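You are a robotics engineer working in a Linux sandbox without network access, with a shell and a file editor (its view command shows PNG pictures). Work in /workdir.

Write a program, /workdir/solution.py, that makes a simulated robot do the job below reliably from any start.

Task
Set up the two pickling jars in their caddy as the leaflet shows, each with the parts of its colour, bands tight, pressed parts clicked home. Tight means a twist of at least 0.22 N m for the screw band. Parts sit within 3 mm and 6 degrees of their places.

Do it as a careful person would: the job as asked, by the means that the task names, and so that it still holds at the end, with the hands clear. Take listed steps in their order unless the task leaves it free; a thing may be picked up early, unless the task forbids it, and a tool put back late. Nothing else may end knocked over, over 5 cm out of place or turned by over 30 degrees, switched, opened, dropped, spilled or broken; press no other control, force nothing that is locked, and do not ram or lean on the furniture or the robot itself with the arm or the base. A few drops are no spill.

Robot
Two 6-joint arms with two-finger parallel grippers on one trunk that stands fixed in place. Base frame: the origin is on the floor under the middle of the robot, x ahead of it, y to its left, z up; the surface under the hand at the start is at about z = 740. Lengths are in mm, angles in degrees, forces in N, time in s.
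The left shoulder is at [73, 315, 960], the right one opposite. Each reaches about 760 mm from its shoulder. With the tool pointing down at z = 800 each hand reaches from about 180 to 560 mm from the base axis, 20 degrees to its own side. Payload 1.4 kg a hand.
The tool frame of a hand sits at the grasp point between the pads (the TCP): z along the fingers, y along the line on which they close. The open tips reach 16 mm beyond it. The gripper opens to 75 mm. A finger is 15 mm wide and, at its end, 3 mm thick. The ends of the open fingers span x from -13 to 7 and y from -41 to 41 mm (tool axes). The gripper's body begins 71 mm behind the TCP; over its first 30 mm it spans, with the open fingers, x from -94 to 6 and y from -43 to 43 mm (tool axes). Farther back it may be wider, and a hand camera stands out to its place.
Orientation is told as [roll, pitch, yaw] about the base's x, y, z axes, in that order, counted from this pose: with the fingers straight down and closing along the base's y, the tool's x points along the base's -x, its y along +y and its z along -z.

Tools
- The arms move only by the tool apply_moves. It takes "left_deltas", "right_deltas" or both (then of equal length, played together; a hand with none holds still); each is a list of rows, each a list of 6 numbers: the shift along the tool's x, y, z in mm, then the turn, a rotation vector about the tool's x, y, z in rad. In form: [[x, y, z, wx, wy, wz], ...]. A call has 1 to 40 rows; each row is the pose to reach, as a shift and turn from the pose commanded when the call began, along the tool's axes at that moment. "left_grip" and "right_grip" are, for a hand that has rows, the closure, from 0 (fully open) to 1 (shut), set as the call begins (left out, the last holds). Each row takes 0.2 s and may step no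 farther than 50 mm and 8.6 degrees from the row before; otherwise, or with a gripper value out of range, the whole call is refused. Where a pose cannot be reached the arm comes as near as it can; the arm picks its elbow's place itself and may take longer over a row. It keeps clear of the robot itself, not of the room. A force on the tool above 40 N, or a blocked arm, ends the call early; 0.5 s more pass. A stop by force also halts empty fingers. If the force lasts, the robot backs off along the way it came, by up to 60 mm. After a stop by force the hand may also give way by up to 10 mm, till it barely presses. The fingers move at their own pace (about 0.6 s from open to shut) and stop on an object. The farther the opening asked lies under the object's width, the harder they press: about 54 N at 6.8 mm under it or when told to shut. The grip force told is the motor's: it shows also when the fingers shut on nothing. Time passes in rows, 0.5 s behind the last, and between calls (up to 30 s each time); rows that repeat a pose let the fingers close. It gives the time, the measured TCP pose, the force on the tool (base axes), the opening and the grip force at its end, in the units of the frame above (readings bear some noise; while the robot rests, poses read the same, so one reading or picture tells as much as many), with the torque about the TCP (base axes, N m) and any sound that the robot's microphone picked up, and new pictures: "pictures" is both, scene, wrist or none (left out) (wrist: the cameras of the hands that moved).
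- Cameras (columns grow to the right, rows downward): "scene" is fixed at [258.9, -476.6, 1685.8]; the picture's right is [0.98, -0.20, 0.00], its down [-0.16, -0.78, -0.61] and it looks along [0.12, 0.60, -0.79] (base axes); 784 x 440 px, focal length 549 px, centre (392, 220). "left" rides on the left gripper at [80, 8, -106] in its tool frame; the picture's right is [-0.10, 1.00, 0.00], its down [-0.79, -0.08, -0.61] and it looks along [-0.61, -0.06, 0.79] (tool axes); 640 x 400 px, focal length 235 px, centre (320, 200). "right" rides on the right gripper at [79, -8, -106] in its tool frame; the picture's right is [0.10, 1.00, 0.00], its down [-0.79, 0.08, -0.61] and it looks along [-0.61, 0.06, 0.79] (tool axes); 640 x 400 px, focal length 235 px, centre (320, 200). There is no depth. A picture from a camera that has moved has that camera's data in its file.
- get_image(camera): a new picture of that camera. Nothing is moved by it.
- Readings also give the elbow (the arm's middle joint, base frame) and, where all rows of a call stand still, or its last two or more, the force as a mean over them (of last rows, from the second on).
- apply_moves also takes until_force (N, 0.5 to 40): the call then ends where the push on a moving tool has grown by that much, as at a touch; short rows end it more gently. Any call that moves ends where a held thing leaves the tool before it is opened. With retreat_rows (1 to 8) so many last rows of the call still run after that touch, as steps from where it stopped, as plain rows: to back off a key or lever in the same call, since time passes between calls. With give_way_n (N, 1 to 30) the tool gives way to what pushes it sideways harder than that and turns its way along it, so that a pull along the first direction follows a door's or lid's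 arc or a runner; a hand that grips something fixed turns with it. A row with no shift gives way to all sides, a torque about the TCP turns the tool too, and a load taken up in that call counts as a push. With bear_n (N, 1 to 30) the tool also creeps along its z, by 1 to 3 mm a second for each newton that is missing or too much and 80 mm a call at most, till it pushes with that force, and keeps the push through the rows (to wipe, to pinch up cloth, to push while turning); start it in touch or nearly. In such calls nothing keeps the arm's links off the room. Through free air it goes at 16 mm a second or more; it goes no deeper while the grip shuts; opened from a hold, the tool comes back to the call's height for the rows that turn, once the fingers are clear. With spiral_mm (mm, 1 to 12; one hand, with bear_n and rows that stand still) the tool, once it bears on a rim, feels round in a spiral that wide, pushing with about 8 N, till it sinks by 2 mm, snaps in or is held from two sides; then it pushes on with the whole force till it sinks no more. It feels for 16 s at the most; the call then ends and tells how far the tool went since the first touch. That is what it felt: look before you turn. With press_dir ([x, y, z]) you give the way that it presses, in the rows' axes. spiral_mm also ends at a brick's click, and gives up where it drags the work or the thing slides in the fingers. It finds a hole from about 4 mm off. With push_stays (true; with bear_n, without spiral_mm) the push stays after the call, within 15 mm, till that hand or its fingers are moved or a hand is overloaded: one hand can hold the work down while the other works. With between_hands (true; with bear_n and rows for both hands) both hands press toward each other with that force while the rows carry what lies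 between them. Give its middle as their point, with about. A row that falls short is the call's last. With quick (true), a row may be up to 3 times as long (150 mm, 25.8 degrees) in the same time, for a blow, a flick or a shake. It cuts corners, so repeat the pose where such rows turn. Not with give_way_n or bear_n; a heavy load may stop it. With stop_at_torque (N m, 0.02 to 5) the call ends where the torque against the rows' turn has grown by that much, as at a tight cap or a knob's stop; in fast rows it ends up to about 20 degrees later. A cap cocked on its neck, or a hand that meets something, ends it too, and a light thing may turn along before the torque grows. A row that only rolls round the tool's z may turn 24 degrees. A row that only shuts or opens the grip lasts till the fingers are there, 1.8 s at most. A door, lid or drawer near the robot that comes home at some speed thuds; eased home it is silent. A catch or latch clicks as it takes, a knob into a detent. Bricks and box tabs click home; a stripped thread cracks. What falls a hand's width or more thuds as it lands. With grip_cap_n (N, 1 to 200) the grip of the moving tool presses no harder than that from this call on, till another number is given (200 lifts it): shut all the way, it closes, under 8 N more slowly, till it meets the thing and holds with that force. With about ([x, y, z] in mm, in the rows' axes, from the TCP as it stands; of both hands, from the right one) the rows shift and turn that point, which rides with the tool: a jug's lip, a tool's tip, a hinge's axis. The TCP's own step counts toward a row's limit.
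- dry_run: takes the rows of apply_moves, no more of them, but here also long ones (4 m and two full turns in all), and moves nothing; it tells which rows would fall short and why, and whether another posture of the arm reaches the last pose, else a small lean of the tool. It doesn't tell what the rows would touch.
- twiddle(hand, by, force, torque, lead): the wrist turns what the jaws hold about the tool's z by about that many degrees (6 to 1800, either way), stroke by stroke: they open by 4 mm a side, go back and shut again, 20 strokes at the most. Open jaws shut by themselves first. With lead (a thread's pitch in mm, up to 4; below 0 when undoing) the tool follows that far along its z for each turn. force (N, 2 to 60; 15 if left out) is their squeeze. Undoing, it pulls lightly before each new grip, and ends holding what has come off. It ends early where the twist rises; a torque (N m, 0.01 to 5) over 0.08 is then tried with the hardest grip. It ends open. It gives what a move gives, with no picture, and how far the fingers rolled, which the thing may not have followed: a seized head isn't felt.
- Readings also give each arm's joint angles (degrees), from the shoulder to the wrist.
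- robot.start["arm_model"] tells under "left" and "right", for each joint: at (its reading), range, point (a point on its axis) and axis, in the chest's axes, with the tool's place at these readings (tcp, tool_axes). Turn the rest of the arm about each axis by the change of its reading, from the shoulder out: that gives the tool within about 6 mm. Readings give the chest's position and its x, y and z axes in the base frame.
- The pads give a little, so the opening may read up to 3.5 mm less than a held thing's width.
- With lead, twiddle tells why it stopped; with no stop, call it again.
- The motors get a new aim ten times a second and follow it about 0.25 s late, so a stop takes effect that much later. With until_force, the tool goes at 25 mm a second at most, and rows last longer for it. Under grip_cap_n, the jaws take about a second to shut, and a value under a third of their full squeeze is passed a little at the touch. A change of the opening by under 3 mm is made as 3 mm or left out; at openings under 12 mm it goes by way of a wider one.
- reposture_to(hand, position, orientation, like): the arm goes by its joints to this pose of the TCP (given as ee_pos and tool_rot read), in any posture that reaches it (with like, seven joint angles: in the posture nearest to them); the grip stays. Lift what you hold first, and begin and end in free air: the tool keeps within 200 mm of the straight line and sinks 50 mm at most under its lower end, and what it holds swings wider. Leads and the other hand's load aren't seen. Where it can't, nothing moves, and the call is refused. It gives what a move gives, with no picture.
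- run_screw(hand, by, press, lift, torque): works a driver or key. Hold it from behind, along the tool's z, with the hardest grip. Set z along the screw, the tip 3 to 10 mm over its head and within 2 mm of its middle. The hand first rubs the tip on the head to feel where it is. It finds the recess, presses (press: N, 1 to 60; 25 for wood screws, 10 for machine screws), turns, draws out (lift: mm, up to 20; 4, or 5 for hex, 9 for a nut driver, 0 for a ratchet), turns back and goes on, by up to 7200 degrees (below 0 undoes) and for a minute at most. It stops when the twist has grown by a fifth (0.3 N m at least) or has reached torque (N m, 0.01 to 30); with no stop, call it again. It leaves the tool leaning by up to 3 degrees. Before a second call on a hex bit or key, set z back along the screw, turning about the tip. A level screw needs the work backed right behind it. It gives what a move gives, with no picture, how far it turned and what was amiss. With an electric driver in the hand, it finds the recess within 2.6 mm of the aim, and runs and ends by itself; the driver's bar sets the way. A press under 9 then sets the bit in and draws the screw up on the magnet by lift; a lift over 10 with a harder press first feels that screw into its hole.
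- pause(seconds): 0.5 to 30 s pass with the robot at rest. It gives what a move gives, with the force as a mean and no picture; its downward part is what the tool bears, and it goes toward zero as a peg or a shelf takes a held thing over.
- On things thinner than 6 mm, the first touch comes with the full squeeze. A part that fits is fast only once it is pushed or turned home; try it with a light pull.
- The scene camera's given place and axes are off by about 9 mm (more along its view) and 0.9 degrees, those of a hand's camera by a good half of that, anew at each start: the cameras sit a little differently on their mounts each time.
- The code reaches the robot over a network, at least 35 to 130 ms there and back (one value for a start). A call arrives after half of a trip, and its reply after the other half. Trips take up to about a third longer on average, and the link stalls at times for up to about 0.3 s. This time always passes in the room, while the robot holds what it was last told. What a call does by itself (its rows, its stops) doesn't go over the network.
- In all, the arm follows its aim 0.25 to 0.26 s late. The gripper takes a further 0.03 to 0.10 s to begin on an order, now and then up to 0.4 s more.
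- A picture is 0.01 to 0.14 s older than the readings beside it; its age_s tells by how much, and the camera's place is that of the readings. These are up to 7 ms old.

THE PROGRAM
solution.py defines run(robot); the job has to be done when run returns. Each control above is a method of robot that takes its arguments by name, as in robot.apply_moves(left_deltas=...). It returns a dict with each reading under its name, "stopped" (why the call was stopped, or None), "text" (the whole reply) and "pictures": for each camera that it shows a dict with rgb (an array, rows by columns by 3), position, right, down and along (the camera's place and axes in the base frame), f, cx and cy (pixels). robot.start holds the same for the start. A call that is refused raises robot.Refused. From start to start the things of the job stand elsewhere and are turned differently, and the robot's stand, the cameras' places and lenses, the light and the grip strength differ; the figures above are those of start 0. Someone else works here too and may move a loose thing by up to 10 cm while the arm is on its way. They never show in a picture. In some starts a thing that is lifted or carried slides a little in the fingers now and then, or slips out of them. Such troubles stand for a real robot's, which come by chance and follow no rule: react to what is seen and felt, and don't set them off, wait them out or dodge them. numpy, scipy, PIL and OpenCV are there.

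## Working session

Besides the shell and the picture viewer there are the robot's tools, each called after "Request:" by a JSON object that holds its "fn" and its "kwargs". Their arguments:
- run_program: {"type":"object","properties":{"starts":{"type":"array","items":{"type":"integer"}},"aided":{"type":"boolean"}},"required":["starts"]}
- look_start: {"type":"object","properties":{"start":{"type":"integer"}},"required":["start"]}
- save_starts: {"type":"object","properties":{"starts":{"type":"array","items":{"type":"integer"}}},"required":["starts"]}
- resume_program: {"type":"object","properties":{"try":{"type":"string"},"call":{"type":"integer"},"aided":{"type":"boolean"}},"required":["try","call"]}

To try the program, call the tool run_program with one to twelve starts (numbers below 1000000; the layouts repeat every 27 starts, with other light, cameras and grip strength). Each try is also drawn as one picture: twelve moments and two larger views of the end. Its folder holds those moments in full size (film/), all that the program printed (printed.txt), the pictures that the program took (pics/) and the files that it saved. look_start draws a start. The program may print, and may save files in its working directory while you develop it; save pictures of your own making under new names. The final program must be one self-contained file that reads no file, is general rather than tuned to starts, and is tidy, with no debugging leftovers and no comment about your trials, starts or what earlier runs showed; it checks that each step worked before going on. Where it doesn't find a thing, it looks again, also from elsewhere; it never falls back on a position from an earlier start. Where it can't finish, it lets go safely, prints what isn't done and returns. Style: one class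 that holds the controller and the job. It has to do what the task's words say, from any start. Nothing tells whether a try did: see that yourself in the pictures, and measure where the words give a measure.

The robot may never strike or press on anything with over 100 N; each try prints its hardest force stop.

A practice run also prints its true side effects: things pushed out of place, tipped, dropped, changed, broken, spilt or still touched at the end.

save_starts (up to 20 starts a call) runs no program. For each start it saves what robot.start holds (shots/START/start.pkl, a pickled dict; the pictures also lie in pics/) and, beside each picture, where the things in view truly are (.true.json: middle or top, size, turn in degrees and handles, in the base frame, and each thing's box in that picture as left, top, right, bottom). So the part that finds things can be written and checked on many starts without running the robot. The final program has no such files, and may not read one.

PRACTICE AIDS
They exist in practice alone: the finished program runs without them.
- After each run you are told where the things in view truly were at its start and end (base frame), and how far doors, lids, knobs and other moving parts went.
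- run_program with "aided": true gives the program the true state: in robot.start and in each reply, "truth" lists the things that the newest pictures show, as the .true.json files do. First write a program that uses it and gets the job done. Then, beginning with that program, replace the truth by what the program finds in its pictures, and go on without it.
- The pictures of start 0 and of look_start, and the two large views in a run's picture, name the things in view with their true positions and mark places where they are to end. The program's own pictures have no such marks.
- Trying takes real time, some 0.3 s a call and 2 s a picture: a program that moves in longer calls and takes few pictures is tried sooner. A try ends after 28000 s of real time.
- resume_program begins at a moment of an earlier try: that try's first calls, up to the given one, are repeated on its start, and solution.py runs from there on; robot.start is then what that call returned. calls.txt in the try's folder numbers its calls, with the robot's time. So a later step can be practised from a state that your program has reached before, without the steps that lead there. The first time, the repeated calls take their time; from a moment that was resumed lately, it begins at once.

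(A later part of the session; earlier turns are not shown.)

```bash
cd /workdir; cat src/d_hand.py src/e_model.py
```

```text
# ---------------------------------------------------------------- the hand

PAD = np.array([-1.0, 0.0, 9.0])
TIP = np.array([-1.0, 0.0, 16.0])
HOOK = np.array([-5.0, 0.0, 13.0])
OPEN = 75.0
# Balls that fill the hand, as x, y, z and radius; a finger's y is counted from the face of its pad.
FINGER_BALLS = np.array([
    [4, 1.5, 14, 2], [3, 2.5, 7, 3], [2, 3.5, -2, 4], [1, 4.5, -12, 5], [-2, 8, -27, 8], [-6, 11, -44, 12],
    [-7, 13, -62, 14], [-6, 1.5, 13, 2], [-10, 2, 6, 2.5], [-17, 2.5, -2, 3], [-25, 3, -11, 3.5], [-33, 4, -20, 4],
    [-44, 5, -32, 5], [-58, 5, -45, 6], [-75, 5, -55, 7], [-88, 4, -62, 6], [-25, 8, -40, 9], [-35, 10, -60, 12],
    [-58, 8, -62, 9]])
BODY_BALLS = np.array([[x, y, -86, 18] for x in (-10, -44, -78) for y in (-29, 0, 29)] + [
    [-44, 0, -122, 38], [-44, 0, -166, 42], [87, 0, -115, 25], [55, 0, -135, 18], [20, 0, -140, 18]])
ARM_RADII = np.array([45, 40, 40])


def hand_balls(opening):
    finger = FINGER_BALLS + [0, opening / 2, 0, 0]
    return np.vstack([finger, finger * [1, -1, 1, 1], BODY_BALLS])


def arm_balls(poses):
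    """Centres of balls round the wrist and the forearm."""
    elbow, wrist = poses[..., 2, :3, 3], poses[..., 3, :3, 3]
    return np.stack([wrist, 0.7 * wrist + 0.3 * elbow, 0.4 * wrist + 0.6 * elbow], axis=-2)


def hand_pose(point, yaw, pitch):
    """The tool's pose with the pads at a point; below zero, pitch swings the fingers ahead."""
    return frame(point, spin(2, yaw) @ spin(1, pitch) @ DOWN) @ frame(-PAD)


def lean(tool):
    """A tool's pitch in degrees."""
    return np.degrees(np.arctan2(tool[..., 2, 0], -tool[..., 2, 2]))


def rolled(tools, angles):
    """Tools turned about their pads so that one finger sinks and the other rises."""
    pads = apply(tools, PAD[None])[..., 0, :]
    turns = np.cross(tools[..., :3, 1], UP) * angles[..., None]
    return frame(pads, Rotation.from_rotvec(turns.reshape(-1, 3)).as_matrix().reshape(turns.shape + (3,))) @ frame(-pads) @ tools


def raised(T, height):
    return frame(np.multiply.outer(height, UP)) @ T


def joint_margin(geometry, q):
    return np.minimum(q - geometry.limits[:, 0], geometry.limits[:, 1] - q).min(-1)


def trunk_gap(geometry, q, balls):
    """How far the hand stays from the zone that the robot keeps clear round its trunk."""
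    P = abs(apply(tool_at(geometry, q), balls[:, :3]))
    return (length(np.maximum(P - TRUNK, 0)) - balls[:, 3]).min(-1) - 32


def paced(geometry, postures, speed):
    """Rows of postures along a path, with a soft start and end, at a speed in mm a row."""
    postures = np.array(postures)
    turns = np.degrees(abs(np.diff(postures, axis=0)))
    shifts = length(np.diff(tool_at(geometry, postures)[:, :3, 3], axis=0))
    way = np.r_[0, np.cumsum(np.max([turns.max(1) / 3, turns.sum(1) / 7, shifts / speed], axis=0) + 1e-6)]
    count = int(way[-1] + min(way[-1], 2) + 1)
    steps = np.minimum(np.minimum(np.arange(1, count + 1), np.arange(count, 0, -1)), 3)
    return np.column_stack([np.interp(np.cumsum(steps) * way[-1] / steps.sum(), way, q) for q in postures.T])


def subdivided(geometry, start, commands):
    """The commands within the joints' limits, with rows put in where a step would be too long."""
    commands = np.clip(np.vstack([start, commands]), *geometry.limits.T)
    tools = tool_at(geometry, commands)
    steps = pose_to_step(inverse(tools[:-1]) @ tools[1:])
    counts = 1 + np.maximum(length(steps[:, :3]) / 47, length(steps[:, 3:]) / 0.14).astype(int)
    return np.vstack([np.linspace(a, b, count + 1)[1:] for a, b, count in zip(commands, commands[1:], counts)])

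# ---------------------------------------------------------------- the job

SIDES = ("left", "right")
COLOURS = ("purple", "orange")
STACK = ("jar", "weight", "lid", "band", "grommet", "airlock", "bell", "cap")
PICKLES = {"purple": "cabbage", "orange": "carrot"}
PLAIN = {"caddy": "brown", "weight": "white", "bell": "white", "band": "metal",
         "tamper": "wood", "holder": "wood", "block": "wood"}
MAP = np.stack(np.meshgrid(np.arange(100, 1200, 10.0), np.arange(-1000, 1000, 10.0), TABLE, indexing="ij"), -1)[:, :, 0]


# How a part is held: its width, the lowest height of the fingertips, the squeeze, its weight, the best lean of the
# fingers with its leeway, and the most roll, in degrees. Where it goes: on what and how high; how far above that place it
# meets the mouth, below which height it stays in when let go, and at which it is let go or rests under the given push.
# How it lies: the height of its widest section, and the tilts at which it can rest, the usual one first.
COLUMNS = "width floor squeeze weight lean leeway roll on height depth stays rest push waist tilts".split()
PARTS = {kind: Record(**dict(zip(COLUMNS, row))) for kind, row in {
    "jar": (50, 91, 200, 3.8, -10, 25, 0, "caddy", 10, 24, 2.8, 0, 2, 50, (0,)),
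    "weight": (13.6, 15, 30, 0.4, -20, 10, 10, "jar", 73.3, 29, 4.3, 1.5, 0, 5, (0, 90, 128)),
    "lid": (23.8, 9, 40, 0, -10, 25, 0, "jar", 97, 5, 2.8, 0, 6, 6, (0, 141, 180)),
    "band": (58, 2.5, 40, 0, -5, 20, 0, "jar", 92.3, 12, 9.2, 6.2, 4, 7, (0, 90, 180)),
    "grommet": (22, 9.5, 6, 0, -10, 20, 20, "lid", 10.5, 7.5, 3, 2, 6, 12.5, (0, 56, 90, 180)),
    "airlock": (33, 30, 30, 0, -10, 20, 0, "grommet", 2.5, 14.5, 11.5, 5, 0, 38, (90, 180)),
    "bell": (22, 24, 15, 0, -10, 25, 30, "airlock", 26, 34, 22, 11.5, 0, 17, (0, 90, 180)),
    "cap": (39, 2.5, 30, 0, -10, 20, 0, "airlock", 49, 11, 8, 1, 4, 6, (0, 90, 180)),
    "tamper": (22, 83, 30, 0.2, -20, 25, 0, "caddy", 10, 24, 2.8, 0, 2, 89, (0, 90))}.items()}
CLICKING = ("grommet", "airlock", "cap")
FASTENED = CLICKING + ("band",)
LOOSE = ("weight", "bell")
TIGHT = 0.37
MOST_LEAD = np.radians(10)
RELAY, HOPELESS = 5, 60
INNER_VIEWS = [(280, 300, 950, -25, 3), (300, 110, 950, -5, 0), (450, 120, 980, -35, -20), (440, 310, 980, -5, -15)]
OUTER_VIEWS = [(470, 500, 980, 10, -18), (300, 500, 950, 35, 0)]


def ancestors(thing):
    return [thing] + ancestors(thing.parent) if hasattr(thing, "kind") else []


def title(thing):
    return f"{thing.jar} {thing.kind}" if thing.jar else thing.kind


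def tilt(pose):
    return np.degrees(np.arccos(np.clip(pose[2, 2], -1, 1)))


def pad_height(thing, pitch):
    """How high above a part's foot the pads take it: to fit it, or to set it upright."""
    part, tips = PARTS[thing.kind], 7 * (abs(np.cos(pitch)) + abs(np.sin(pitch)))
    if not thing.righting:
        return part.floor + tips
    return np.where(np.cos(pitch) > 0, np.maximum(part.waist, 2.5 + tips), np.minimum(part.waist, thing.form.height - 2.5 - tips))


def standing(yaw=0.0):
    return frame(R=spin(2, yaw))


def resting(kind, tilt, yaws):
    """Poses of a thing on the plane z = 0, its middle above the origin and its top tipped toward each yaw."""
    form, angle = SHAPES[kind], np.radians(tilt)
    height = max((s.r * np.sin(angle) + (form.height / 2 - s.z) * np.cos(angle)).max() for s in form.hull)
    return list(frame(height * UP, spin(2, np.asarray(yaws)) @ spin(1, angle)) @ frame(-form.middle))


def stances(kind, upset=False):
    """The poses in which a thing may lie on the table: as it is laid out or, after a fall, all."""
    turns, tilts = SHAPES[kind].turns, PARTS[kind].tilts[:None if upset else 1] if kind in PARTS else (0,)
    return [pose for tilt in tilts for pose in resting(kind, tilt, np.radians(
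        np.arange(0, 360 / turns, 7.5) if turns else np.arange(0, 360, 15 if tilt % 180 else 360)))]


class Mishap(Exception):
    """A move did not go as planned."""


class DeadEnd(Mishap):
    """Trying the same again would not help."""


class Pickler:
    """The controller and the job."""

    def __init__(self, robot):
        self.robot = robot
        self.covariance = np.zeros((0, 0))
        self.nodes, self.chance = [], np.random.default_rng(0)
        self.arms = [self.new_arm(side, robot.start) for side in SIDES]
        self.things = [self.new_thing(kind, colour) for kind in STACK for colour in COLOURS]
        self.caddy, self.tamper, self.holder = (self.new_thing(kind) for kind in ("caddy", "tamper", "holder"))
        self.things += [self.caddy, self.tamper, self.holder, self.new_thing("block"), self.new_thing("block")]
        self.stand_tamper()
        self.leaflet, self.active, self.order = None, self.arms[0], []
        self.table = np.zeros(MAP.shape[:2], bool)
        self.table_edges = np.zeros((0, 3))

    # ------------------------------------------------------------ the model and its filter

    def new_slot(self, covariance):
        size = len(self.covariance)
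        self.covariance = np.pad(self.covariance, (0, len(covariance)))
        self.covariance[size:, size:] = covariance
        return slice(size, size + len(covariance))

    def new_node(self, parent, local, covariance, **rest):
        slot = self.new_slot(covariance)
        self.nodes.append(Record(parent=parent, local=local, slot=slot, loose=np.zeros((6, 6)), **rest))
        return self.nodes[-1]

    def new_thing(self, kind, colour=None):
        shade = PICKLES[colour] if kind == "jar" else PLAIN.get(kind, colour)
        return self.new_node(None, frame(), np.zeros((6, 6)), kind=kind, jar=colour, shade=shade, form=SHAPES[kind],
                             known=False, sought=False, upset=False, seen=None, misses=0, snags=0, fast=False, done=False,
                             righting=False, threaded=False, width=0, clearest=0, faces=np.zeros(4))

    def new_arm(self, side, start):
        geometry = arm_geometry(start["arm_model"][side], np.round(start["chest position"]))
        foot = geometry.points[0]
        base = self.new_node(None, frame(foot), doubt((15, 6, 6), (0.4, 0.8, 0.01)))
        arm = Record(side=side, geometry=geometry, base=base, errors=np.zeros(JOINT_DOUBT.shape), held=None,
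                     slot=self.new_slot(np.diag(JOINT_DOUBT.ravel() ** 2)), slack=np.zeros(6), load=np.zeros(3),
                     outward=np.sign(foot[1]), opening=start[side + "_gripper_width"], astray=True, out=False,
                     green=np.array([0.0, -0.18, 4.7]), shut=False, goal=np.zeros(6), shunned=[], taken_at=None)
        arm.q = arm.command = self.joints_read(arm, start)
        arm.present = arm.q, arm.slack
        picture = start["pictures"][side]
        axes = Rotation.from_matrix(np.c_[picture["right"], picture["down"], picture["along"]]).as_matrix()
        mount = inverse(tool_at(geometry, arm.q)) @ frame(picture["position"], axes)
        arm.camera = self.new_node(arm, mount, doubt(5, 0.5))
        arm.fingers = self.new_node(arm, frame(), np.zeros((6, 6)), kind="fingers", form=SHAPES["fingers"], shade="dark")
        return arm

    @staticmethod
    def joints_read(arm, reply):
        """The joint readings, sharpened by the finer reading of the tool's position."""
        q = arm.geometry.sign * (np.radians(reply[arm.side + "_joint angles"])[JOINTS] - REST)
        poses = links(arm.geometry, q)
        rates = np.cross(joint_axes(poses), poses[6, :3, 3] - poses[:6, :3, 3])
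        return q + rates @ np.linalg.solve(rates.T @ rates + 2e4 * np.eye(3), reply[arm.side + "_ee_pos"] - poses[6, :3, 3])

    def locate(self, node):
        """A node's pose in the base frame, and how the filter's state moves it. An arm stands for its tool."""
        if node is None:
            return np.eye(4), np.zeros((6, len(self.covariance)))
        if hasattr(node, "geometry"):
            T, rates = self.locate(node.base)
            terms = error_terms(node.geometry, node.q, node.load, node.slack)
            poses = T @ frame(-node.geometry.points[0]) @ links(node.geometry, node.q + (terms * node.errors).sum(0))
            axes = joint_axes(poses)
            screws = np.c_[np.cross(poses[:6, :3, 3], axes), axes].T
            rates[:, node.slot] = (screws[:, None] * terms).reshape(6, -1)
            return poses[6], rates
        T, rates = self.locate(node.parent)
        T = T @ node.local
        rates[:, node.slot] = adjoint(T)
        return T, rates

    def pose(self, node):
        if node is None or hasattr(node, "geometry"):
            return self.locate(node)[0]
        return self.pose(node.parent) @ node.local

    def middle(self, thing):
        return apply(self.pose(thing), thing.form.middle[None])[0]

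    def relative(self, origin, node):
        (A, origin_rates), (B, rates) = self.locate(origin), self.locate(node)
        return inverse(A) @ B, adjoint(inverse(B)) @ (rates - origin_rates)

    def attach(self, thing, parent, local, covariance, loose=np.zeros((6, 6))):
        """Starts a thing's estimate anew, at a pose in its parent's frame; loose is how it may shift unnoticed."""
        thing.parent, thing.local, thing.loose, thing.known, thing.misses = parent, local, loose, True, 0
        self.covariance[thing.slot], self.covariance[:, thing.slot] = 0, 0
        self.covariance[thing.slot, thing.slot] = covariance

    def stand_tamper(self):
        self.attach(self.tamper, self.holder, frame(HOLDER_FLOOR * UP), doubt((0.7, 0.7, 0.3), (1.5, 1.5, 0)))
        self.tamper.known, self.tamper.upset = self.holder.known, False

    def put_on_table(self, thing, pose, shift, turn):
        axes = np.kron(np.eye(2), pose[:3, :3])
        turns = bool(thing.form.turns or abs(pose[2, 2]) < 0.95)
        self.attach(thing, None, pose, axes.T @ doubt((shift, shift, 0.1), (0.1, 0.1, turn * turns)) @ axes,
                    axes.T @ doubt((3, 3, 0), (0, 0, turns * min(200 / thing.form.radius, 8))) @ axes)

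    def assume(self, arm, q, slack):
        """Takes a new posture; the drift of the joints fades with the way gone."""
        keep = np.exp(-abs(q - arm.q).sum() / np.radians(25) - 0.03)
        drift = np.arange(6, 12) + arm.slot.start
        arm.q, arm.slack = q, slack
        arm.errors[1] *= keep
        self.covariance[drift] *= keep
        self.covariance[:, drift] *= keep
        self.covariance[drift, drift] += (1 - keep ** 2) * JOINT_DOUBT[1] ** 2

    def correct(self, origin, node, fitted):
        """The iterated update of the filter by a pose that was fitted to a picture."""
        H, b, total = fitted.H, fitted.b, np.zeros(len(self.covariance))
        for _ in range(3):
            A, rates = self.relative(origin, node)
            gain = self.covariance @ rates.T @ np.linalg.inv(np.eye(6) + H @ rates @ self.covariance @ rates.T)
            change = gain @ (b - H @ (pose_to_step(inverse(fitted.A) @ A) - rates @ total)) - total
            total += change
            steps = step_to_pose(np.array([change[other.slot] for other in self.nodes]))
            for other, step in zip(self.nodes, steps):
                other.local = other.local @ step
            for arm in self.arms:
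                arm.errors += change[arm.slot].reshape(JOINT_DOUBT.shape)
            if abs(change).max() < 0.5:
                break
        self.covariance -= gain @ H @ rates @ self.covariance
        self.covariance = (self.covariance + self.covariance.T) / 2
< truncated lines 294-363 >
....5, 5))
            for share in (1, 0.25, 0.06):
                rivals = [trial(A, spread + wide, share == 1 and k % 2) for k, A in enumerate(scattered(rival.A, share * wide, 36))]
                rival = max(filter(None, [rival] + rivals), key=lambda fitted: fitted.merit)
            if rival.merit > best.merit + 0.1 and rival.support > 0.5:
                best, loose = rival, loose + wide
        thing.fitted = best
        if not best or best.merit < least - 0.08 * (thing.parent in self.arms):
            return False if best else None
        if misfit(best, expected, spread) > 25:
            self.covariance[thing.slot, thing.slot] += loose
        self.correct(view.arm.camera, thing, best)
        if thing.kind == "jar":
            self.read_label(view, thing)
        return True

    def observe_all(self, view):
        """Fits the things that appear large enough, the largest first, and notes which were seen."""
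        camera = self.recall(view)
        for thing in self.things:
            thing.seen, thing.size = None, thing.form.bound * view.f / length(self.pose(thing)[:3, 3] - camera[:3, 3])
        for thing in sorted(self.things, key=lambda thing: -thing.size):
            if thing.known and thing.size > 7 and not (thing.done and thing.kind in LOOSE):
                thing.seen = self.observe(view, thing)

    def distrust(self, arm, factor):
        """Takes into the filter that an arm's joints may have drifted more than usual."""
        drift = np.arange(6, 12) + arm.slot.start
        self.covariance[drift, drift] += (factor * JOINT_DOUBT[1]) ** 2

    def refit_stack(self, view, jar):
        """Searches for a jar and the parts on it as one body, if together they fit the picture badly."""
        parts = [thing for thing in self.things if jar in ancestors(thing) and (thing.done or thing.fast) and thing.kind not in LOOSE]
        P, tangents = self.shown_edges(view, parts)
        marks = on_edges(view, P, tangents)
        if len(parts) < 2 or len(P) < 100 or marks.mean() > 0.6:
            return
        shifts = self.chance.normal(0, (2, 2, 1), (200, 3)) @ self.pose(view.arm.camera)[:3, :3]
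        scores = [on_edges(view, P + shift, tangents).mean() for shift in shifts]
        if max(scores) > marks.mean() + 0.05:
            self.covariance[jar.slot, jar.slot] += doubt((1.5, 1.5, 0.5), (0, 0, 1))
            self.distrust(view.arm, 4)
            start = frame(shifts[np.argmax(scores)]) @ self.relative(view.arm.camera, parts[-1])[0]
            self.correct(view.arm.camera, parts[-1], Record(A=start, H=np.linalg.inv(doubt(0.7, 30)), b=np.zeros(6)))
            for thing in parts[::-1] * 2:
                thing.seen = self.observe(view, thing)

    def read_label(self, view, jar):
        """Gathers for each face of a jar how surely it shows the label, a band lighter than the strips beside it."""
        A = self.relative(view.arm.camera, jar)[0]
        spots = LABEL + np.array([[[x, 0, z] for x in np.linspace(-16, 16, 13)] for z in range(-20, 21, 4)])
        for face in range(4):
            eye = inverse(A @ standing(face * np.pi / 2))[:3, 3] - LABEL
            points = spots @ spin(2, face * np.pi / 2).T
            seen = self.visible(view, jar, points.reshape(-1, 3), A).reshape(11, -1)[1::2].all(0)
            if -eye[1] > 0.3 * length(eye) and seen.sum() > 3:
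                light = np.log(sample(view.rgb, project(view, apply(A, points[:, seen])))[..., 1:] + 4).mean(-1)
                contrast = np.minimum(np.median(light[2:5] - light[:3], 1), np.median(light[6:9] - light[8:], 1)).max()
                weight = seen.mean() * ramp(jar.fitted.support, 0.35, 0.6)
                jar.faces[face] = np.clip(jar.faces[face] + weight * np.clip((contrast - 0.27) / 0.12, -1, 2), -4, 4)

    def face_label(self, jar):
        """Turns a jar's frame to its likeliest label, and tells whether that is sure."""
        best = jar.faces.argmax()
        turn = adjoint(standing(best * np.pi / 2))
        jar.local, jar.faces = jar.local @ standing(best * np.pi / 2), np.roll(jar.faces, -best)
        jar.loose = turn.T @ jar.loose @ turn
        self.covariance[jar.slot] = turn.T @ self.covariance[jar.slot]
        self.covariance[:, jar.slot] = self.covariance[:, jar.slot] @ turn
        return jar.faces[0] - jar.faces[1:].max() > 1.4

    def covered(self, view, camera, shade):
        """The pixels taken by the gripper, by known things, and by surroundings that may look like this shade."""
        image = np.zeros(view.mask.shape, np.uint8)
        for thing in self.things:
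            if thing.known:
                image |= silhouette(view, patches(thing.form.hull), inverse(camera) @ self.pose(thing))
        if shade in ("white", "metal", "wood"):
            image |= silhouette(view, [(np.vstack([LEAFLET, LEAFLET * [1, 1, 0]]), 1)], inverse(camera) @ self.leaflet)
        if shade in ("white", "metal"):
            image |= self.on_table(on_plane(view, camera, np.dstack(np.indices(image.shape)[::-1]), TABLE)) < 0
        return grown(image, 2) | view.mask

    def find_caddy(self, views):
        """Finds the caddy in pictures of cameras that may still be far off, and sets those right by it."""
        caddy, found = self.caddy, []
        for view in views:
            found += sightings(view, self.recall(view), caddy.form, caddy.shade, stances("caddy"), view.mask)
        found = sorted((s for s in found if s.overlap > 0.65), key=lambda s: -s.overlap * s.shown ** 2)
        for s in found:
            s.pose = inverse(s.camera) @ s.pose
        for s in found:
            pose = self.recall(s.view) @ s.pose
            ways = [s.pose, s.pose @ standing(np.pi)]
            if not caddy.known:
                votes = [sum(sample(tint(s.view, colour), project(s.view, apply(A, np.array(list(product(
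                    x + np.arange(-20, 21, 5), TAG_Y + np.arange(-20, 21, 4), [34])))))[None]).mean()
                    * (colour == "purple") for colour, x in POCKETS.items()) for A in ways]
                if max(votes) > 25:
                    start = ways[np.argmax(votes)]
                    pose = self.recall(s.view) @ start
                    self.put_on_table(caddy, frame([*pose[:2, 3], TABLE], spin(2, heading(pose[:3, 0]))), 40, 10)
                    caddy.known = bool(self.observe(s.view, caddy, start))
            elif length(pose[:2, 3] - caddy.local[:2, 3]) < 90:
                self.observe(s.view, caddy, ways[int(pose[:3, 0] @ caddy.local[:3, 0] < 0)])

    def map_table(self, views):
        """Marks where the table was seen, and takes the outline of that."""
        for view in views:
            P = apply(inverse(self.recall(view)), MAP)
            green = sample(tint(view, "table"), project(view, P)) > 200
            self.table |= green & in_sight(view, P) & (length(P) < 1000)
        solid_part = cv2.morphologyEx(np.uint8(self.table), cv2.MORPH_OPEN, np.ones((5, 5), np.uint8))
        _, labels, boxes, _ = cv2.connectedComponentsWithStats(np.uint8(grown(solid_part, 7)))
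        if len(boxes) > 1:
            cells = np.float32(MAP[solid_part * labels == 1 + boxes[1:, 4].argmax()][:, :2])
            box = cv2.boxPoints(cv2.minAreaRect(cells)).astype(float)
            middles = (box + np.roll(box, 1, axis=0)) / 2
            normals = (middles - box.mean(0)) / length(middles - box.mean(0))[:, None]
            self.table_edges = np.c_[normals, (normals * middles).sum(1)]

    def on_table(self, points):
        """How far points lie inside the table's outline."""
        return (self.table_edges[:, 2] - points[..., :2] @ self.table_edges[:, :2].T).min(-1)

    def find_leaflet(self, views):
        """Searches the pose at which the leaflet's margin is white, with no white just beyond it."""
        across, up = LEAFLET[0] - LEAFLET[1], LEAFLET[2] - LEAFLET[1]

        def border(inset):
            u, v = np.array([(a, b) for a, b in product(np.linspace(0, 1, 9), np.linspace(0, 1, 5))
                             if a in (0, 1) or b == 0]).T[:, :, None]
            return (LEAFLET[1] + u * across + v * up
                    + inset * ((1 - 2 * u) * across / length(across) + (1 - 2 * v) * up / length(up)))

        cameras = [inverse(self.recall(view)) for view in views]
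        best, spans = np.array([750, self.pose(self.caddy)[1, 3], 0]), np.array([300, 360, 0.6])
        for count, gap in ((25, 30), (9, 14), (9, 8), (9, 5)):
            grid = best + spans * np.array(list(product(np.linspace(-1, 1, count), repeat=3)))
            poses = frame(np.c_[grid[:, :2], np.full(len(grid), TABLE)], spin(2, grid[:, 2]))
            score = np.zeros(len(grid))
            for sign in (1, -1):
                points = apply(poses, border(sign * gap)).astype(np.float32)
                for view, camera in zip(views, cameras):
                    P = apply(camera.astype(np.float32), points)
                    score += sign * (in_sight(view, P) * (sample(tint(view, "white"), project(view, P)) - 100)).sum(1)
            best, spans = grid[score.argmax()], spans * 3 / (count - 1)
        self.leaflet = poses[score.argmax()]

    def find(self, wanted, views):
        """Looks for things on the table; each goes to the spot at which most pictures show its shape."""
        groups = {(thing.kind, thing.shade, thing.upset): [] for thing in wanted}
        for view in views:
            camera = self.recall(view)
            covers = {shade: self.covered(view, camera, shade) for shade in {thing.shade for thing in wanted}}
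            for (kind, shade, upset), found in groups.items():
                form = SHAPES["stand" if kind == "holder" and self.tamper.parent is self.holder else kind]
                found += sightings(view, camera, form, shade, stances(kind, upset), covers[shade])
        choices = []
        for key, found in groups.items():
            for s in found:
                s.spot = apply(s.pose, SHAPES[key[0]].middle[None])[0]
                s.worth = (s.overlap - 0.3) ** 2 * s.shown * min(s.area / 200, 1)
            choices += [(s.overlap > 0.6, sum(t.worth for t in found if length(t.spot - s.spot) < 15) + s.worth, key, s)
                        for s in found if (s.overlap > 0.6 or key[0] in ("airlock", "band")) and self.on_table(s.spot) > 0]
        for *_, key, s in sorted(choices, key=lambda choice: choice[:2], reverse=True):
            thing = next((t for t in wanted if not t.known and (t.kind, t.shade, t.upset) == key), None)
            room = self.room(np.vstack([s.spot, apply(s.pose, corners(SHAPES[key[0]]))]), [t for t in self.things if t.known])
            if (thing and room[0] > 6 and room.min() > -4
                    and self.covered(s.view, self.recall(s.view), None)[s.pixels].mean() < 0.4):
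                before, thing.faces = thing.local if thing.local[2, 3] else s.pose, np.zeros(4)
                if thing is self.caddy and s.pose[:3, 0] @ before[:3, 0] < 0:
                    s.pose = s.pose @ standing(np.pi)
                self.put_on_table(thing, s.pose, 5, 8)
                if self.observe(s.view, thing, inverse(s.camera) @ s.pose, least=0.2 * (s.overlap < 0.6 and key[0] == "band")):
                    self.mark(thing, True)
                else:
                    thing.known, thing.local = False, before

    def room(self, points, things, within=90.0):
        """The distance of points from the nearest of these things, up to a limit."""
        result = np.full(points.shape[:-1], within)
        for thing in things:
            T = self.pose(thing)
            near = length(points - apply(T, thing.form.middle[None])[0]) < thing.form.bound + within
            if near.any():
                result[near] = np.minimum(result[near], distance(thing.form, apply(inverse(T), points[near])))
        return result

    def missing(self):
        return [thing for thing in self.things if not thing.known and thing.parent is None]

    def mark(self, thing, known):
        """Notes a thing as found or as lost, with all that sits on it."""
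        for other in self.things:
            if thing in ancestors(other):
                other.known, other.sought = known, False

    def lose(self, thing):
        """Notes that a part has fallen, somewhere below the place where it was."""
        self.put_on_table(thing, frame([*self.middle(thing)[:2], TABLE]), 5, 5)
        thing.known, thing.sought, thing.upset, thing.fast, thing.threaded = False, False, True, False, False

    def confirm(self, view, thing):
        """Searches a picture thoroughly for a thing that it didn't show at once; gives it up after repeated misses."""
        if thing.seen and thing.parent in self.arms:
            thing.clearest = max(thing.clearest, thing.fitted.merit)
            if thing.fitted.merit < thing.clearest - 0.25:
                self.observe(view, thing, thorough=True)
        if thing.known and thing.seen is False:
            thing.seen = self.observe(view, thing, thorough=True)
            thing.misses = 0 if thing.seen else thing.misses + 1
            if thing.misses > 2 and thing.parent is None:
                self.mark(thing, False)
            elif thing.misses > 2 and thing.parent not in self.arms and not (thing.fast or thing.done or thing.threaded):
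                self.lose(thing)
        return thing.known and thing.seen is not False

    def follow_changes(self, view):
        """Gives up the places of things that a picture doesn't show there, and looks for all that is missing."""
        camera = self.recall(view)
        for thing in self.things:
            if thing.seen:
                thing.misses = 0
            elif thing.seen is False and thing.parent is None and thing.fitted.count > 30:
                place = (silhouette(view, thing.form.tinted, inverse(camera) @ thing.local) > 0) & ~view.mask
                bare = place.sum() > 40 and tint(view, "table")[place].mean() > 150
                thing.misses += 3 if bare else thing.size > 25 and thing.fitted.coloured < 0.4
                self.mark(thing, thing.misses < 3)
        if self.missing():
            self.find(self.missing(), [view])

    def make_sense(self, views):
        """Builds the model from the pictures of the survey."""
        for view in views:
            self.observe(view, view.arm.fingers, thorough=True, least=0.48)
        for view in views:
            view.mask = gripper_mask(view, inverse(view.arm.camera.local), view.opening)
        self.find_caddy(views)
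        if not self.caddy.known:
            return
        self.map_table(views)
        self.find_leaflet(views)
        for coloured in (False, False, True, True):
            wanted = [thing for thing in self.missing() if coloured or thing.shade not in COLOURS]
            if wanted:
                self.find(wanted, views)
                for view in views:
                    self.observe_all(view)
        self.table[:] = False
        self.map_table(views)
        self.find_leaflet(views)
```

View /workdir/v/a.png

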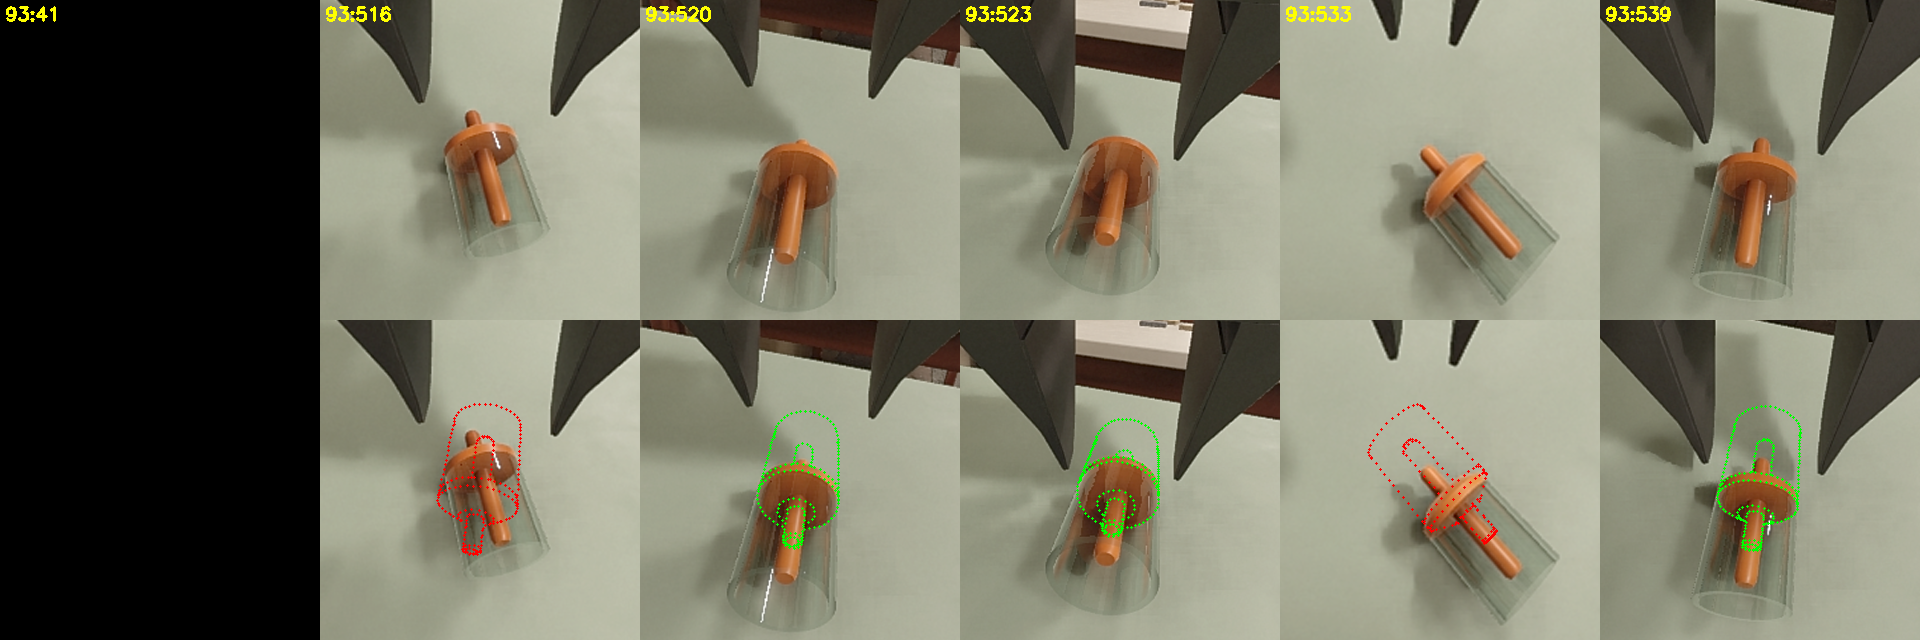

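```bash
cd /workdir; sed -n 212,290p src/e_model.py; cat src/f_move.py
```

```text
            if abs(change).max() < 0.5:
                break
        self.covariance -= gain @ H @ rates @ self.covariance
        self.covariance = (self.covariance + self.covariance.T) / 2

    # ------------------------------------------------------------ seeing

    def new_view(self, arm, picture):
        view = Record(arm=arm, q=arm.q, slack=arm.slack, opening=arm.opening, rgb=picture["rgb"], f=picture["f"],
                      centre=np.array([picture["cx"], picture["cy"]]) - 0.5, mask=np.zeros(picture["rgb"].shape[:2], bool))
        view.mask = gripper_mask(view, inverse(arm.camera.local), view.opening)
        arm.green = develop(view, arm.green)
        return view

    def recall(self, view):
        """Puts the arm of the model where it stood for a picture, and gives the camera's pose."""
        if view.arm.q is not view.q:
            self.assume(view.arm, view.q, view.slack)
        return self.pose(view.arm.camera)

    def visible(self, view, thing, points, A, absent=None):
        """Which points of a thing neither the gripper nor any known thing hides, but for the absent one."""
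        P = apply(A, points)
        if thing.kind == "fingers":
            return in_sight(view, P, False) & (points[:, 2] > -45)
        at_tool = apply(view.arm.camera.local, P)
        between = (abs(at_tool[:, 1]) < view.opening / 2 + 1) & (length(at_tool) < 60)
        seen = in_sight(view, P, ~between)
        camera = self.pose(view.arm.camera)
        for other in self.things:
            if other.known and other is not absent and seen.any():
                B = inverse(A) if other is thing else inverse(self.pose(other)) @ camera
                seen[seen] = ~hidden(other.form, apply(B, P[seen]), B[:3, 3])
        return seen

    def shown_edges(self, view, things, absent=None):
        """Points and tangents, in the camera's frame, of those edges of things that are in sight."""
        found = []
        for thing in things:
            A = self.relative(view.arm.camera, thing)[0]
            points, tangents = edges(view, thing.form, A)
            found.append(np.c_[apply(A, points), tangents @ A[:3, :3].T][self.visible(view, thing, points, A, absent)])
        return np.hsplit(np.vstack(found), 2)

    def observe(self, view, thing, start=None, thorough=False, least=0.0):
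        """Fits a thing to a picture and learns from it. True if it's there, False if not, None if out of sight."""
        expected, rates = self.relative(view.arm.camera, thing)
        spread, loose = rates @ self.covariance @ rates.T, thing.loose * (4 if thorough else 1)
        mistakable = thing.shade in COLOURS and thing.parent and not (thing.done or thing.fast)
        if mistakable:
            backdrop, tangents = self.shown_edges(view, ancestors(self.seat_of(thing)[0])[:2], thing)
            marks = on_edges(view, backdrop, tangents)

        def trial(A, covariance, coarse):
            fitted = fit(view, thing.form, thing.shade, A, expected, covariance,
                         lambda points, A: self.visible(view, thing, points, A), coarse)
            if fitted and mistakable:
                behind = hidden(thing.form, apply(inverse(fitted.A), backdrop), inverse(fitted.A)[:3, 3])
                fitted.merit -= 2 * max(marks[behind].sum() / (behind.sum() + 6) - 0.3, 0)
            return fitted

        def scattered(A, covariance, count):
            return A @ step_to_pose(self.chance.multivariate_normal(np.zeros(6), covariance, count, check_valid="ignore"))

        best, start = None, expected if start is None else start
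        trials = [(start, spread, False), (start, spread, True)] + [(start, spread + loose, True)] * bool(loose.any())
        for A, covariance, coarse in trials + [(A, spread + loose, True) for A in scattered(start, spread + loose, 16) if thorough]:
            fitted, margin = trial(A, covariance, coarse), 0.03 if covariance is spread or not thing.parent else 0.14
            if fitted and (not best or fitted.merit > best.merit + margin and (fitted.count > 40 or covariance is spread)):
                best = fitted
            if best and best.merit > 0.45 + 0.1 * thorough:
                break
        if thing.kind == "jar" and not thing.done and best and best.count > 150 and best.support < 0.62:
            rival, wide = best, doubt(4, (2.5, 2.5, 5))
            for share in (1, 0.25, 0.06):
                rivals = [trial(A, spread + wide, share == 1 and k % 2) for k, A in enumerate(scattered(rival.A, share * wide, 36))]
                rival = max(filter(None, [rival] + rivals), key=lambda fitted: fitted.merit)
            if rival.merit > best.merit + 0.1 and rival.support > 0.5:
                best, loose = rival, loose + wide

    # ------------------------------------------------------------ moving

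    def take(self, reply):
        """Takes in the readings of a reply."""
        for arm in self.arms:
            q = self.joints_read(arm, reply)
            if abs(q - arm.q).max() > 0.002 or arm is self.active:
                self.assume(arm, q, np.clip(arm.slack + (q - arm.q) / np.radians(0.2), -1, 1))
            arm.present, arm.opening = (arm.q, arm.slack), reply[arm.side + "_gripper_width"]
            arm.force = np.array(reply.get(arm.side + "_mean force", reply[arm.side + "_ft_force"]))
            arm.moment = np.array(reply[arm.side + "_moment"])
        self.listen(reply.get("heard", ""))

    def listen(self, heard):
        """Counts the push fits that hold on the jar next to the hand; one that pops open is taken for the uppermost."""
        tool = self.pose(self.active)[:3, 3]
        jar = min(self.things[:2], key=lambda jar: length(self.middle(jar) - tool))
        fits = [thing for thing in self.things if thing.kind in CLICKING and thing.jar == jar.jar and thing.parent]
        count = sum(thing.fast for thing in fits) + heard.count("snap") - heard.count("pop")
        for index, thing in enumerate(fits):
            thing.fast, thing.done = index < count, thing.done and index < count

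    def return_to_present(self):
        """Puts the arms of the model back, after earlier pictures were recalled."""
        for arm in self.arms:
            self.assume(arm, *arm.present)

    def rejoin(self, arm):
        """Sets the command to the present posture, since a call that ends early leaves it unknown."""
        q, tool = arm.q, tool_at(arm.geometry, arm.q)
        with suppress(self.robot.Refused):
            self.take(self.robot.reposture_to(
                hand=arm.side, position=tool[:3, 3].tolist(),
                orientation=Rotation.from_matrix(tool[:3, :3] @ DOWN).as_euler("xyz", degrees=True).tolist(),
                like=np.insert(np.degrees(REST + arm.geometry.sign * q), 2, 0).tolist()))
            arm.command, arm.astray = q, False

    def send(self, arm, commands, opening=None, **options):
        """Plays rows of joint commands, in as many calls as they need; gives the last reply."""
        if arm.astray:
            self.rejoin(arm)
        self.active, commands = arm, subdivided(arm.geometry, arm.command, commands)
        if opening is not None:
            options[arm.side + "_grip"], arm.shut = 1 - opening / OPEN, opening == 0
        for first in range(0, len(commands), 40):
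            part = commands[first:first + 40]
            rows = pose_to_step(inverse(tool_at(arm.geometry, arm.command)) @ tool_at(arm.geometry, part))
            reply = self.robot.apply_moves(**{arm.side + "_deltas": rows.tolist()}, **options)
            self.take(reply)
            arm.command = part[-1]
            if reply["stopped"] or "out of reach" in reply["text"]:
                arm.command, arm.astray = arm.q, True
                if reply["stopped"] and "stop_at_torque" in options:
                    break
                raise Mishap(reply["stopped"] or "the arm can't get there")
        return reply

    def true_links(self, arm, q):
        errors = (error_terms(arm.geometry, q, arm.load, arm.slack) * arm.errors).sum(-2)
        return self.pose(arm.base) @ frame(-arm.geometry.points[0]) @ links(arm.geometry, q + errors)

    def joints_to(self, arm, T):
        """The joint readings at which the tool truly stands at T."""
        q = true = joints_for(arm.geometry, frame(arm.geometry.points[0]) @ inverse(self.pose(arm.base)) @ T)
        for _ in range(2):
            q = true - (error_terms(arm.geometry, q, arm.load, arm.slack) * arm.errors).sum(-2)
        return q

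    def yielding(self, arm, force, point=None, twist=0.0):
        """How far the command has to lead the joints for the tool to exert a force and a twist about the vertical."""
        poses = self.true_links(arm, arm.q)
        point = poses[6, :3, 3] if point is None else point
        return (torques(poses, point, force) + np.multiply.outer(twist, joint_axes(poses)[:, 2])) / STIFFNESS

    def follow(self, arm, postures, speed, **options):
        """Moves through free air along postures, with the command ahead by what friction and load hold back."""
        path = np.vstack([arm.q, paced(arm.geometry, [arm.q, *postures], speed)])
        lead, commands = arm.command - arm.q, []
        for step, q in zip(np.diff(path, axis=0), path[1:]):
            steady = FRICTION * np.sign(step) - self.yielding(arm, arm.load)
            lead = lead + (steady - lead) * np.minimum(abs(step) / (2 * FRICTION), 1)
            commands.append(q + lead)
        return self.send(arm, commands, **options)

    def shortfall(self, arm, q, T):
        """By how many mm a posture, kept within the joints' limits, misses a pose."""
        tool = self.true_links(arm, np.clip(q, *arm.geometry.limits.T))[..., 6, :, :]
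        return length(apply(tool, FINGER) - apply(T, FINGER)).max(-1)

    def glide(self, arm, goal, speed=12, **options):
        """Moves the tool along a straight line."""
        start = self.pose(arm)
        step, shares = pose_to_step(inverse(start) @ goal), np.linspace(0, 1, 7)[1:, None]
        tools = start @ step_to_pose(shares * step)
        postures = self.joints_to(arm, tools)
        if self.shortfall(arm, postures, tools).max() > 6:
            raise Mishap("a pose is out of reach")
        return self.follow(arm, postures, speed, **options)

    def settle(self, arm, goal, sideways, upward, tries=4):
        """Repeats a short move until the held thing's foot, or else the pads, are within these tolerances."""
        point = np.r_[arm.held.local[:3, 3] if arm.held else PAD, 1]
        for _ in range(tries):
            tool = self.pose(arm)
            miss, turn = (tool - goal) @ point, pose_to_step(inverse(tool) @ goal)[3:]
            if length(miss[:2]) < sideways and abs(miss[2]) < upward and length(turn) < 0.025:
                break
            self.glide(arm, goal)

    def grip(self, arm, opening, force=200):
        """Sets the fingers and waits for them."""
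        self.send(arm, [arm.command], opening, grip_cap_n=force)
        for _ in range(4):
            before = arm.opening
            self.send(arm, [arm.command] * 2)
            if abs(arm.opening - before) < 0.5:
                break

    def look(self, arm):
        """Takes a picture with a hand's camera and brings the model up to date."""
        view = self.new_view(arm, self.robot.get_image(camera=arm.side)["pictures"][arm.side])
        if arm.opening > OPEN - 1:
            self.observe(view, arm.fingers, least=0.48)
        self.observe_all(view)
        if sum(thing.size * (1 if thing.seen else -1) for thing in self.things if thing.seen is not None) < 0:
            self.distrust(arm, 8)
            self.observe_all(view)
        for thing in self.things:
            if thing.kind == "jar" and thing.done and thing.known and thing.size > 42:
                self.refit_stack(view, thing)
        self.follow_changes(view)
        return view

    def clearance(self, arm, q, balls, ignored=(), touched=(), alone=False, credit=0):
        """The least gap between the arm and its surroundings, for each posture.

        The fingers alone may come near the things in touched, where None stands for the table.
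        The credit is added to the gap at the trunk, which the robot keeps by itself.
        """
        poses = self.true_links(arm, q)
        P = np.concatenate([apply(poses[..., 6, :, :], balls[:, :3]), arm_balls(poses)], axis=-2)
        radii = np.r_[balls[:, 3], ARM_RADII]
        fingers = 100 * (np.arange(len(radii)) < 2 * len(FINGER_BALLS))
        things = [thing for thing in self.things if thing not in ignored and thing is not arm.held]
        gaps = [P[..., 2] - TABLE + fingers * (None in touched),
                self.room(P, [thing for thing in things if thing not in touched]),
                self.room(P, [thing for thing in things if thing in touched]) + fingers]
        gaps += [edge[2] + (100 if abs(edge[1]) > 0.7 else 0) - P[..., :2] @ edge[:2]
                 for edge in self.table_edges if edge[0] > -0.7]
        if self.leaflet is not None:
            x, y, z = np.moveaxis(apply(inverse(self.leaflet), P), -1, 0)
            gaps.append(np.max([0.48 * z - 0.88 * x, abs(y) - LEAFLET[0, 1], z - LEAFLET[2, 2], -x], axis=0) - 8)
        other = self.true_links(self.other(arm), self.other(arm).q)
        centres = np.vstack([apply(other[6], np.array([[-15, 0, -30], [-44, 0, -100], [60, 0, -115]])), arm_balls(other)])
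        gaps += [length(P - centre) - radius for centre, radius in zip(centres, (70, 75, 60, 60, 50, 50)) if not alone]
        return np.minimum((np.min(gaps, axis=0) - radii).min(-1), trunk_gap(arm.geometry, q, balls) + credit)

    def other(self, arm):
        return self.arms[arm is self.arms[0]]

    def balls(self, arm):
        """Balls that fill the hand and mark the corners of what it holds."""
        load = apply(arm.held.local, corners(arm.held.form)) if arm.held else np.zeros((0, 3))
        return np.vstack([hand_balls(arm.opening), np.pad(load, ((0, 0), (0, 1)))])

    def withdraw(self, arm):
        """Takes the hand straight up, or back where it can't rise, until it is clear of everything."""
        for _ in range(4):
            tool, balls = self.pose(arm), self.balls(arm)
            now, steps = self.clearance(arm, arm.q, balls), np.arange(6, 127, 6.0)
            ways = UP - np.multiply.outer([0, 0.5, 1.5, 9], tool[:3, 2])
            goals = frame((ways / length(ways)[:, None])[:, None] * steps[:, None]) @ tool
            q = self.joints_to(arm, goals)
            gaps = self.clearance(arm, q, balls)
            rank = np.arange(len(ways))[:, None]
            fine = ((gaps > now - 1.5) | (rank == 0)) & (self.shortfall(arm, q, goals) < 3)
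            worth = np.where(np.logical_and.accumulate(fine, axis=1), np.minimum(gaps, 15) - steps / 30 - rank, -np.inf)
            if now > 10 or worth.max() < now + 1:
                break
            self.glide(arm, goals.reshape(-1, 4, 4)[worth.argmax()])

    def detours(self, arm, q):
        """Raised, drawn back and tipped postures near one end of a path, and what each costs."""
        tool = self.true_links(arm, q)[6]
        inward = (arm.geometry.points[0] - tool[:3, 3]) * [1, 1, 0]
        inward /= length(inward)
        swings = (0,) if arm.held and arm.held.kind == "jar" else (0, -0.25, 0.25)
        up, back, swing = np.array(list(product(range(0, 241, 30), (*range(0, 241, 40), -40, -80), swings))).T[..., None]
        turns = Rotation.from_rotvec(swing * np.cross(inward, UP)).as_matrix()
        postures = self.joints_to(arm, frame(tool[:3, 3] + up * UP + back * inward, turns @ tool[:3, :3]))
        fits = joint_margin(arm.geometry, postures) > 0.05
        postures[0], fits[0] = q, True
        return postures[fits], (up + 0.8 * abs(back) + 300 * abs(swing))[fits, 0]

    def route(self, arm, goal):
        """The shortest clear path to a posture, by way of one detour at each end."""
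        balls, ends = self.balls(arm), np.array([arm.q, goal])
        tips, gaps = self.true_links(arm, ends)[:, 6, :3, 3], self.clearance(arm, ends, balls, credit=14)
        (firsts, first_costs), (lasts, last_costs) = (self.detours(arm, q) for q in ends)
        costs = first_costs[:, None] + last_costs + 60 * length(firsts[:, None] - lasts)

        def clear(start, end, margin):
            q = np.linspace(start, end, int(abs(end - start).sum() / 0.04) + 3)
            away = length(self.true_links(arm, q)[:, None, 6, :3, 3] - tips)
            return (self.clearance(arm, q, balls, credit=14) > np.minimum((gaps - 2 + 0.2 * away).min(1), margin)).all()

        for margin in (22, 10):
            leaves = cache(lambda i: clear(ends[0], firsts[i], margin))
            arrives = cache(lambda j: clear(lasts[j], goal, margin))
            pairs = zip(*np.unravel_index(costs.argsort(axis=None), costs.shape))
            for i, j in islice(((i, j) for i, j in pairs if leaves(i) and arrives(j)), 1500):
                if clear(firsts[i], lasts[j], margin):
                    return [firsts[i], lasts[j], goal]
        raise Mishap("no clear path")

    def travel(self, arm, goal):
        """Takes the tool to a pose along a clear path, once the other arm is out of the way."""
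        if self.other(arm).out:
            self.park(self.other(arm))
        arm.out, arm.goal, self.active = True, self.joints_to(arm, goal), arm
        self.withdraw(arm)
        self.follow(arm, self.route(arm, arm.goal), 25 if arm.held else 40)

    def park(self, arm):
        pitch = np.radians(lean(self.pose(arm))) if arm.held and arm.held.kind == "jar" else 0.0
        goal = hand_pose((235, 400 * arm.outward, 985), 0.5 * arm.outward, pitch)
        self.withdraw(arm)
        self.follow(arm, self.route(arm, self.joints_to(arm, goal)), 40)
        arm.out = False
```

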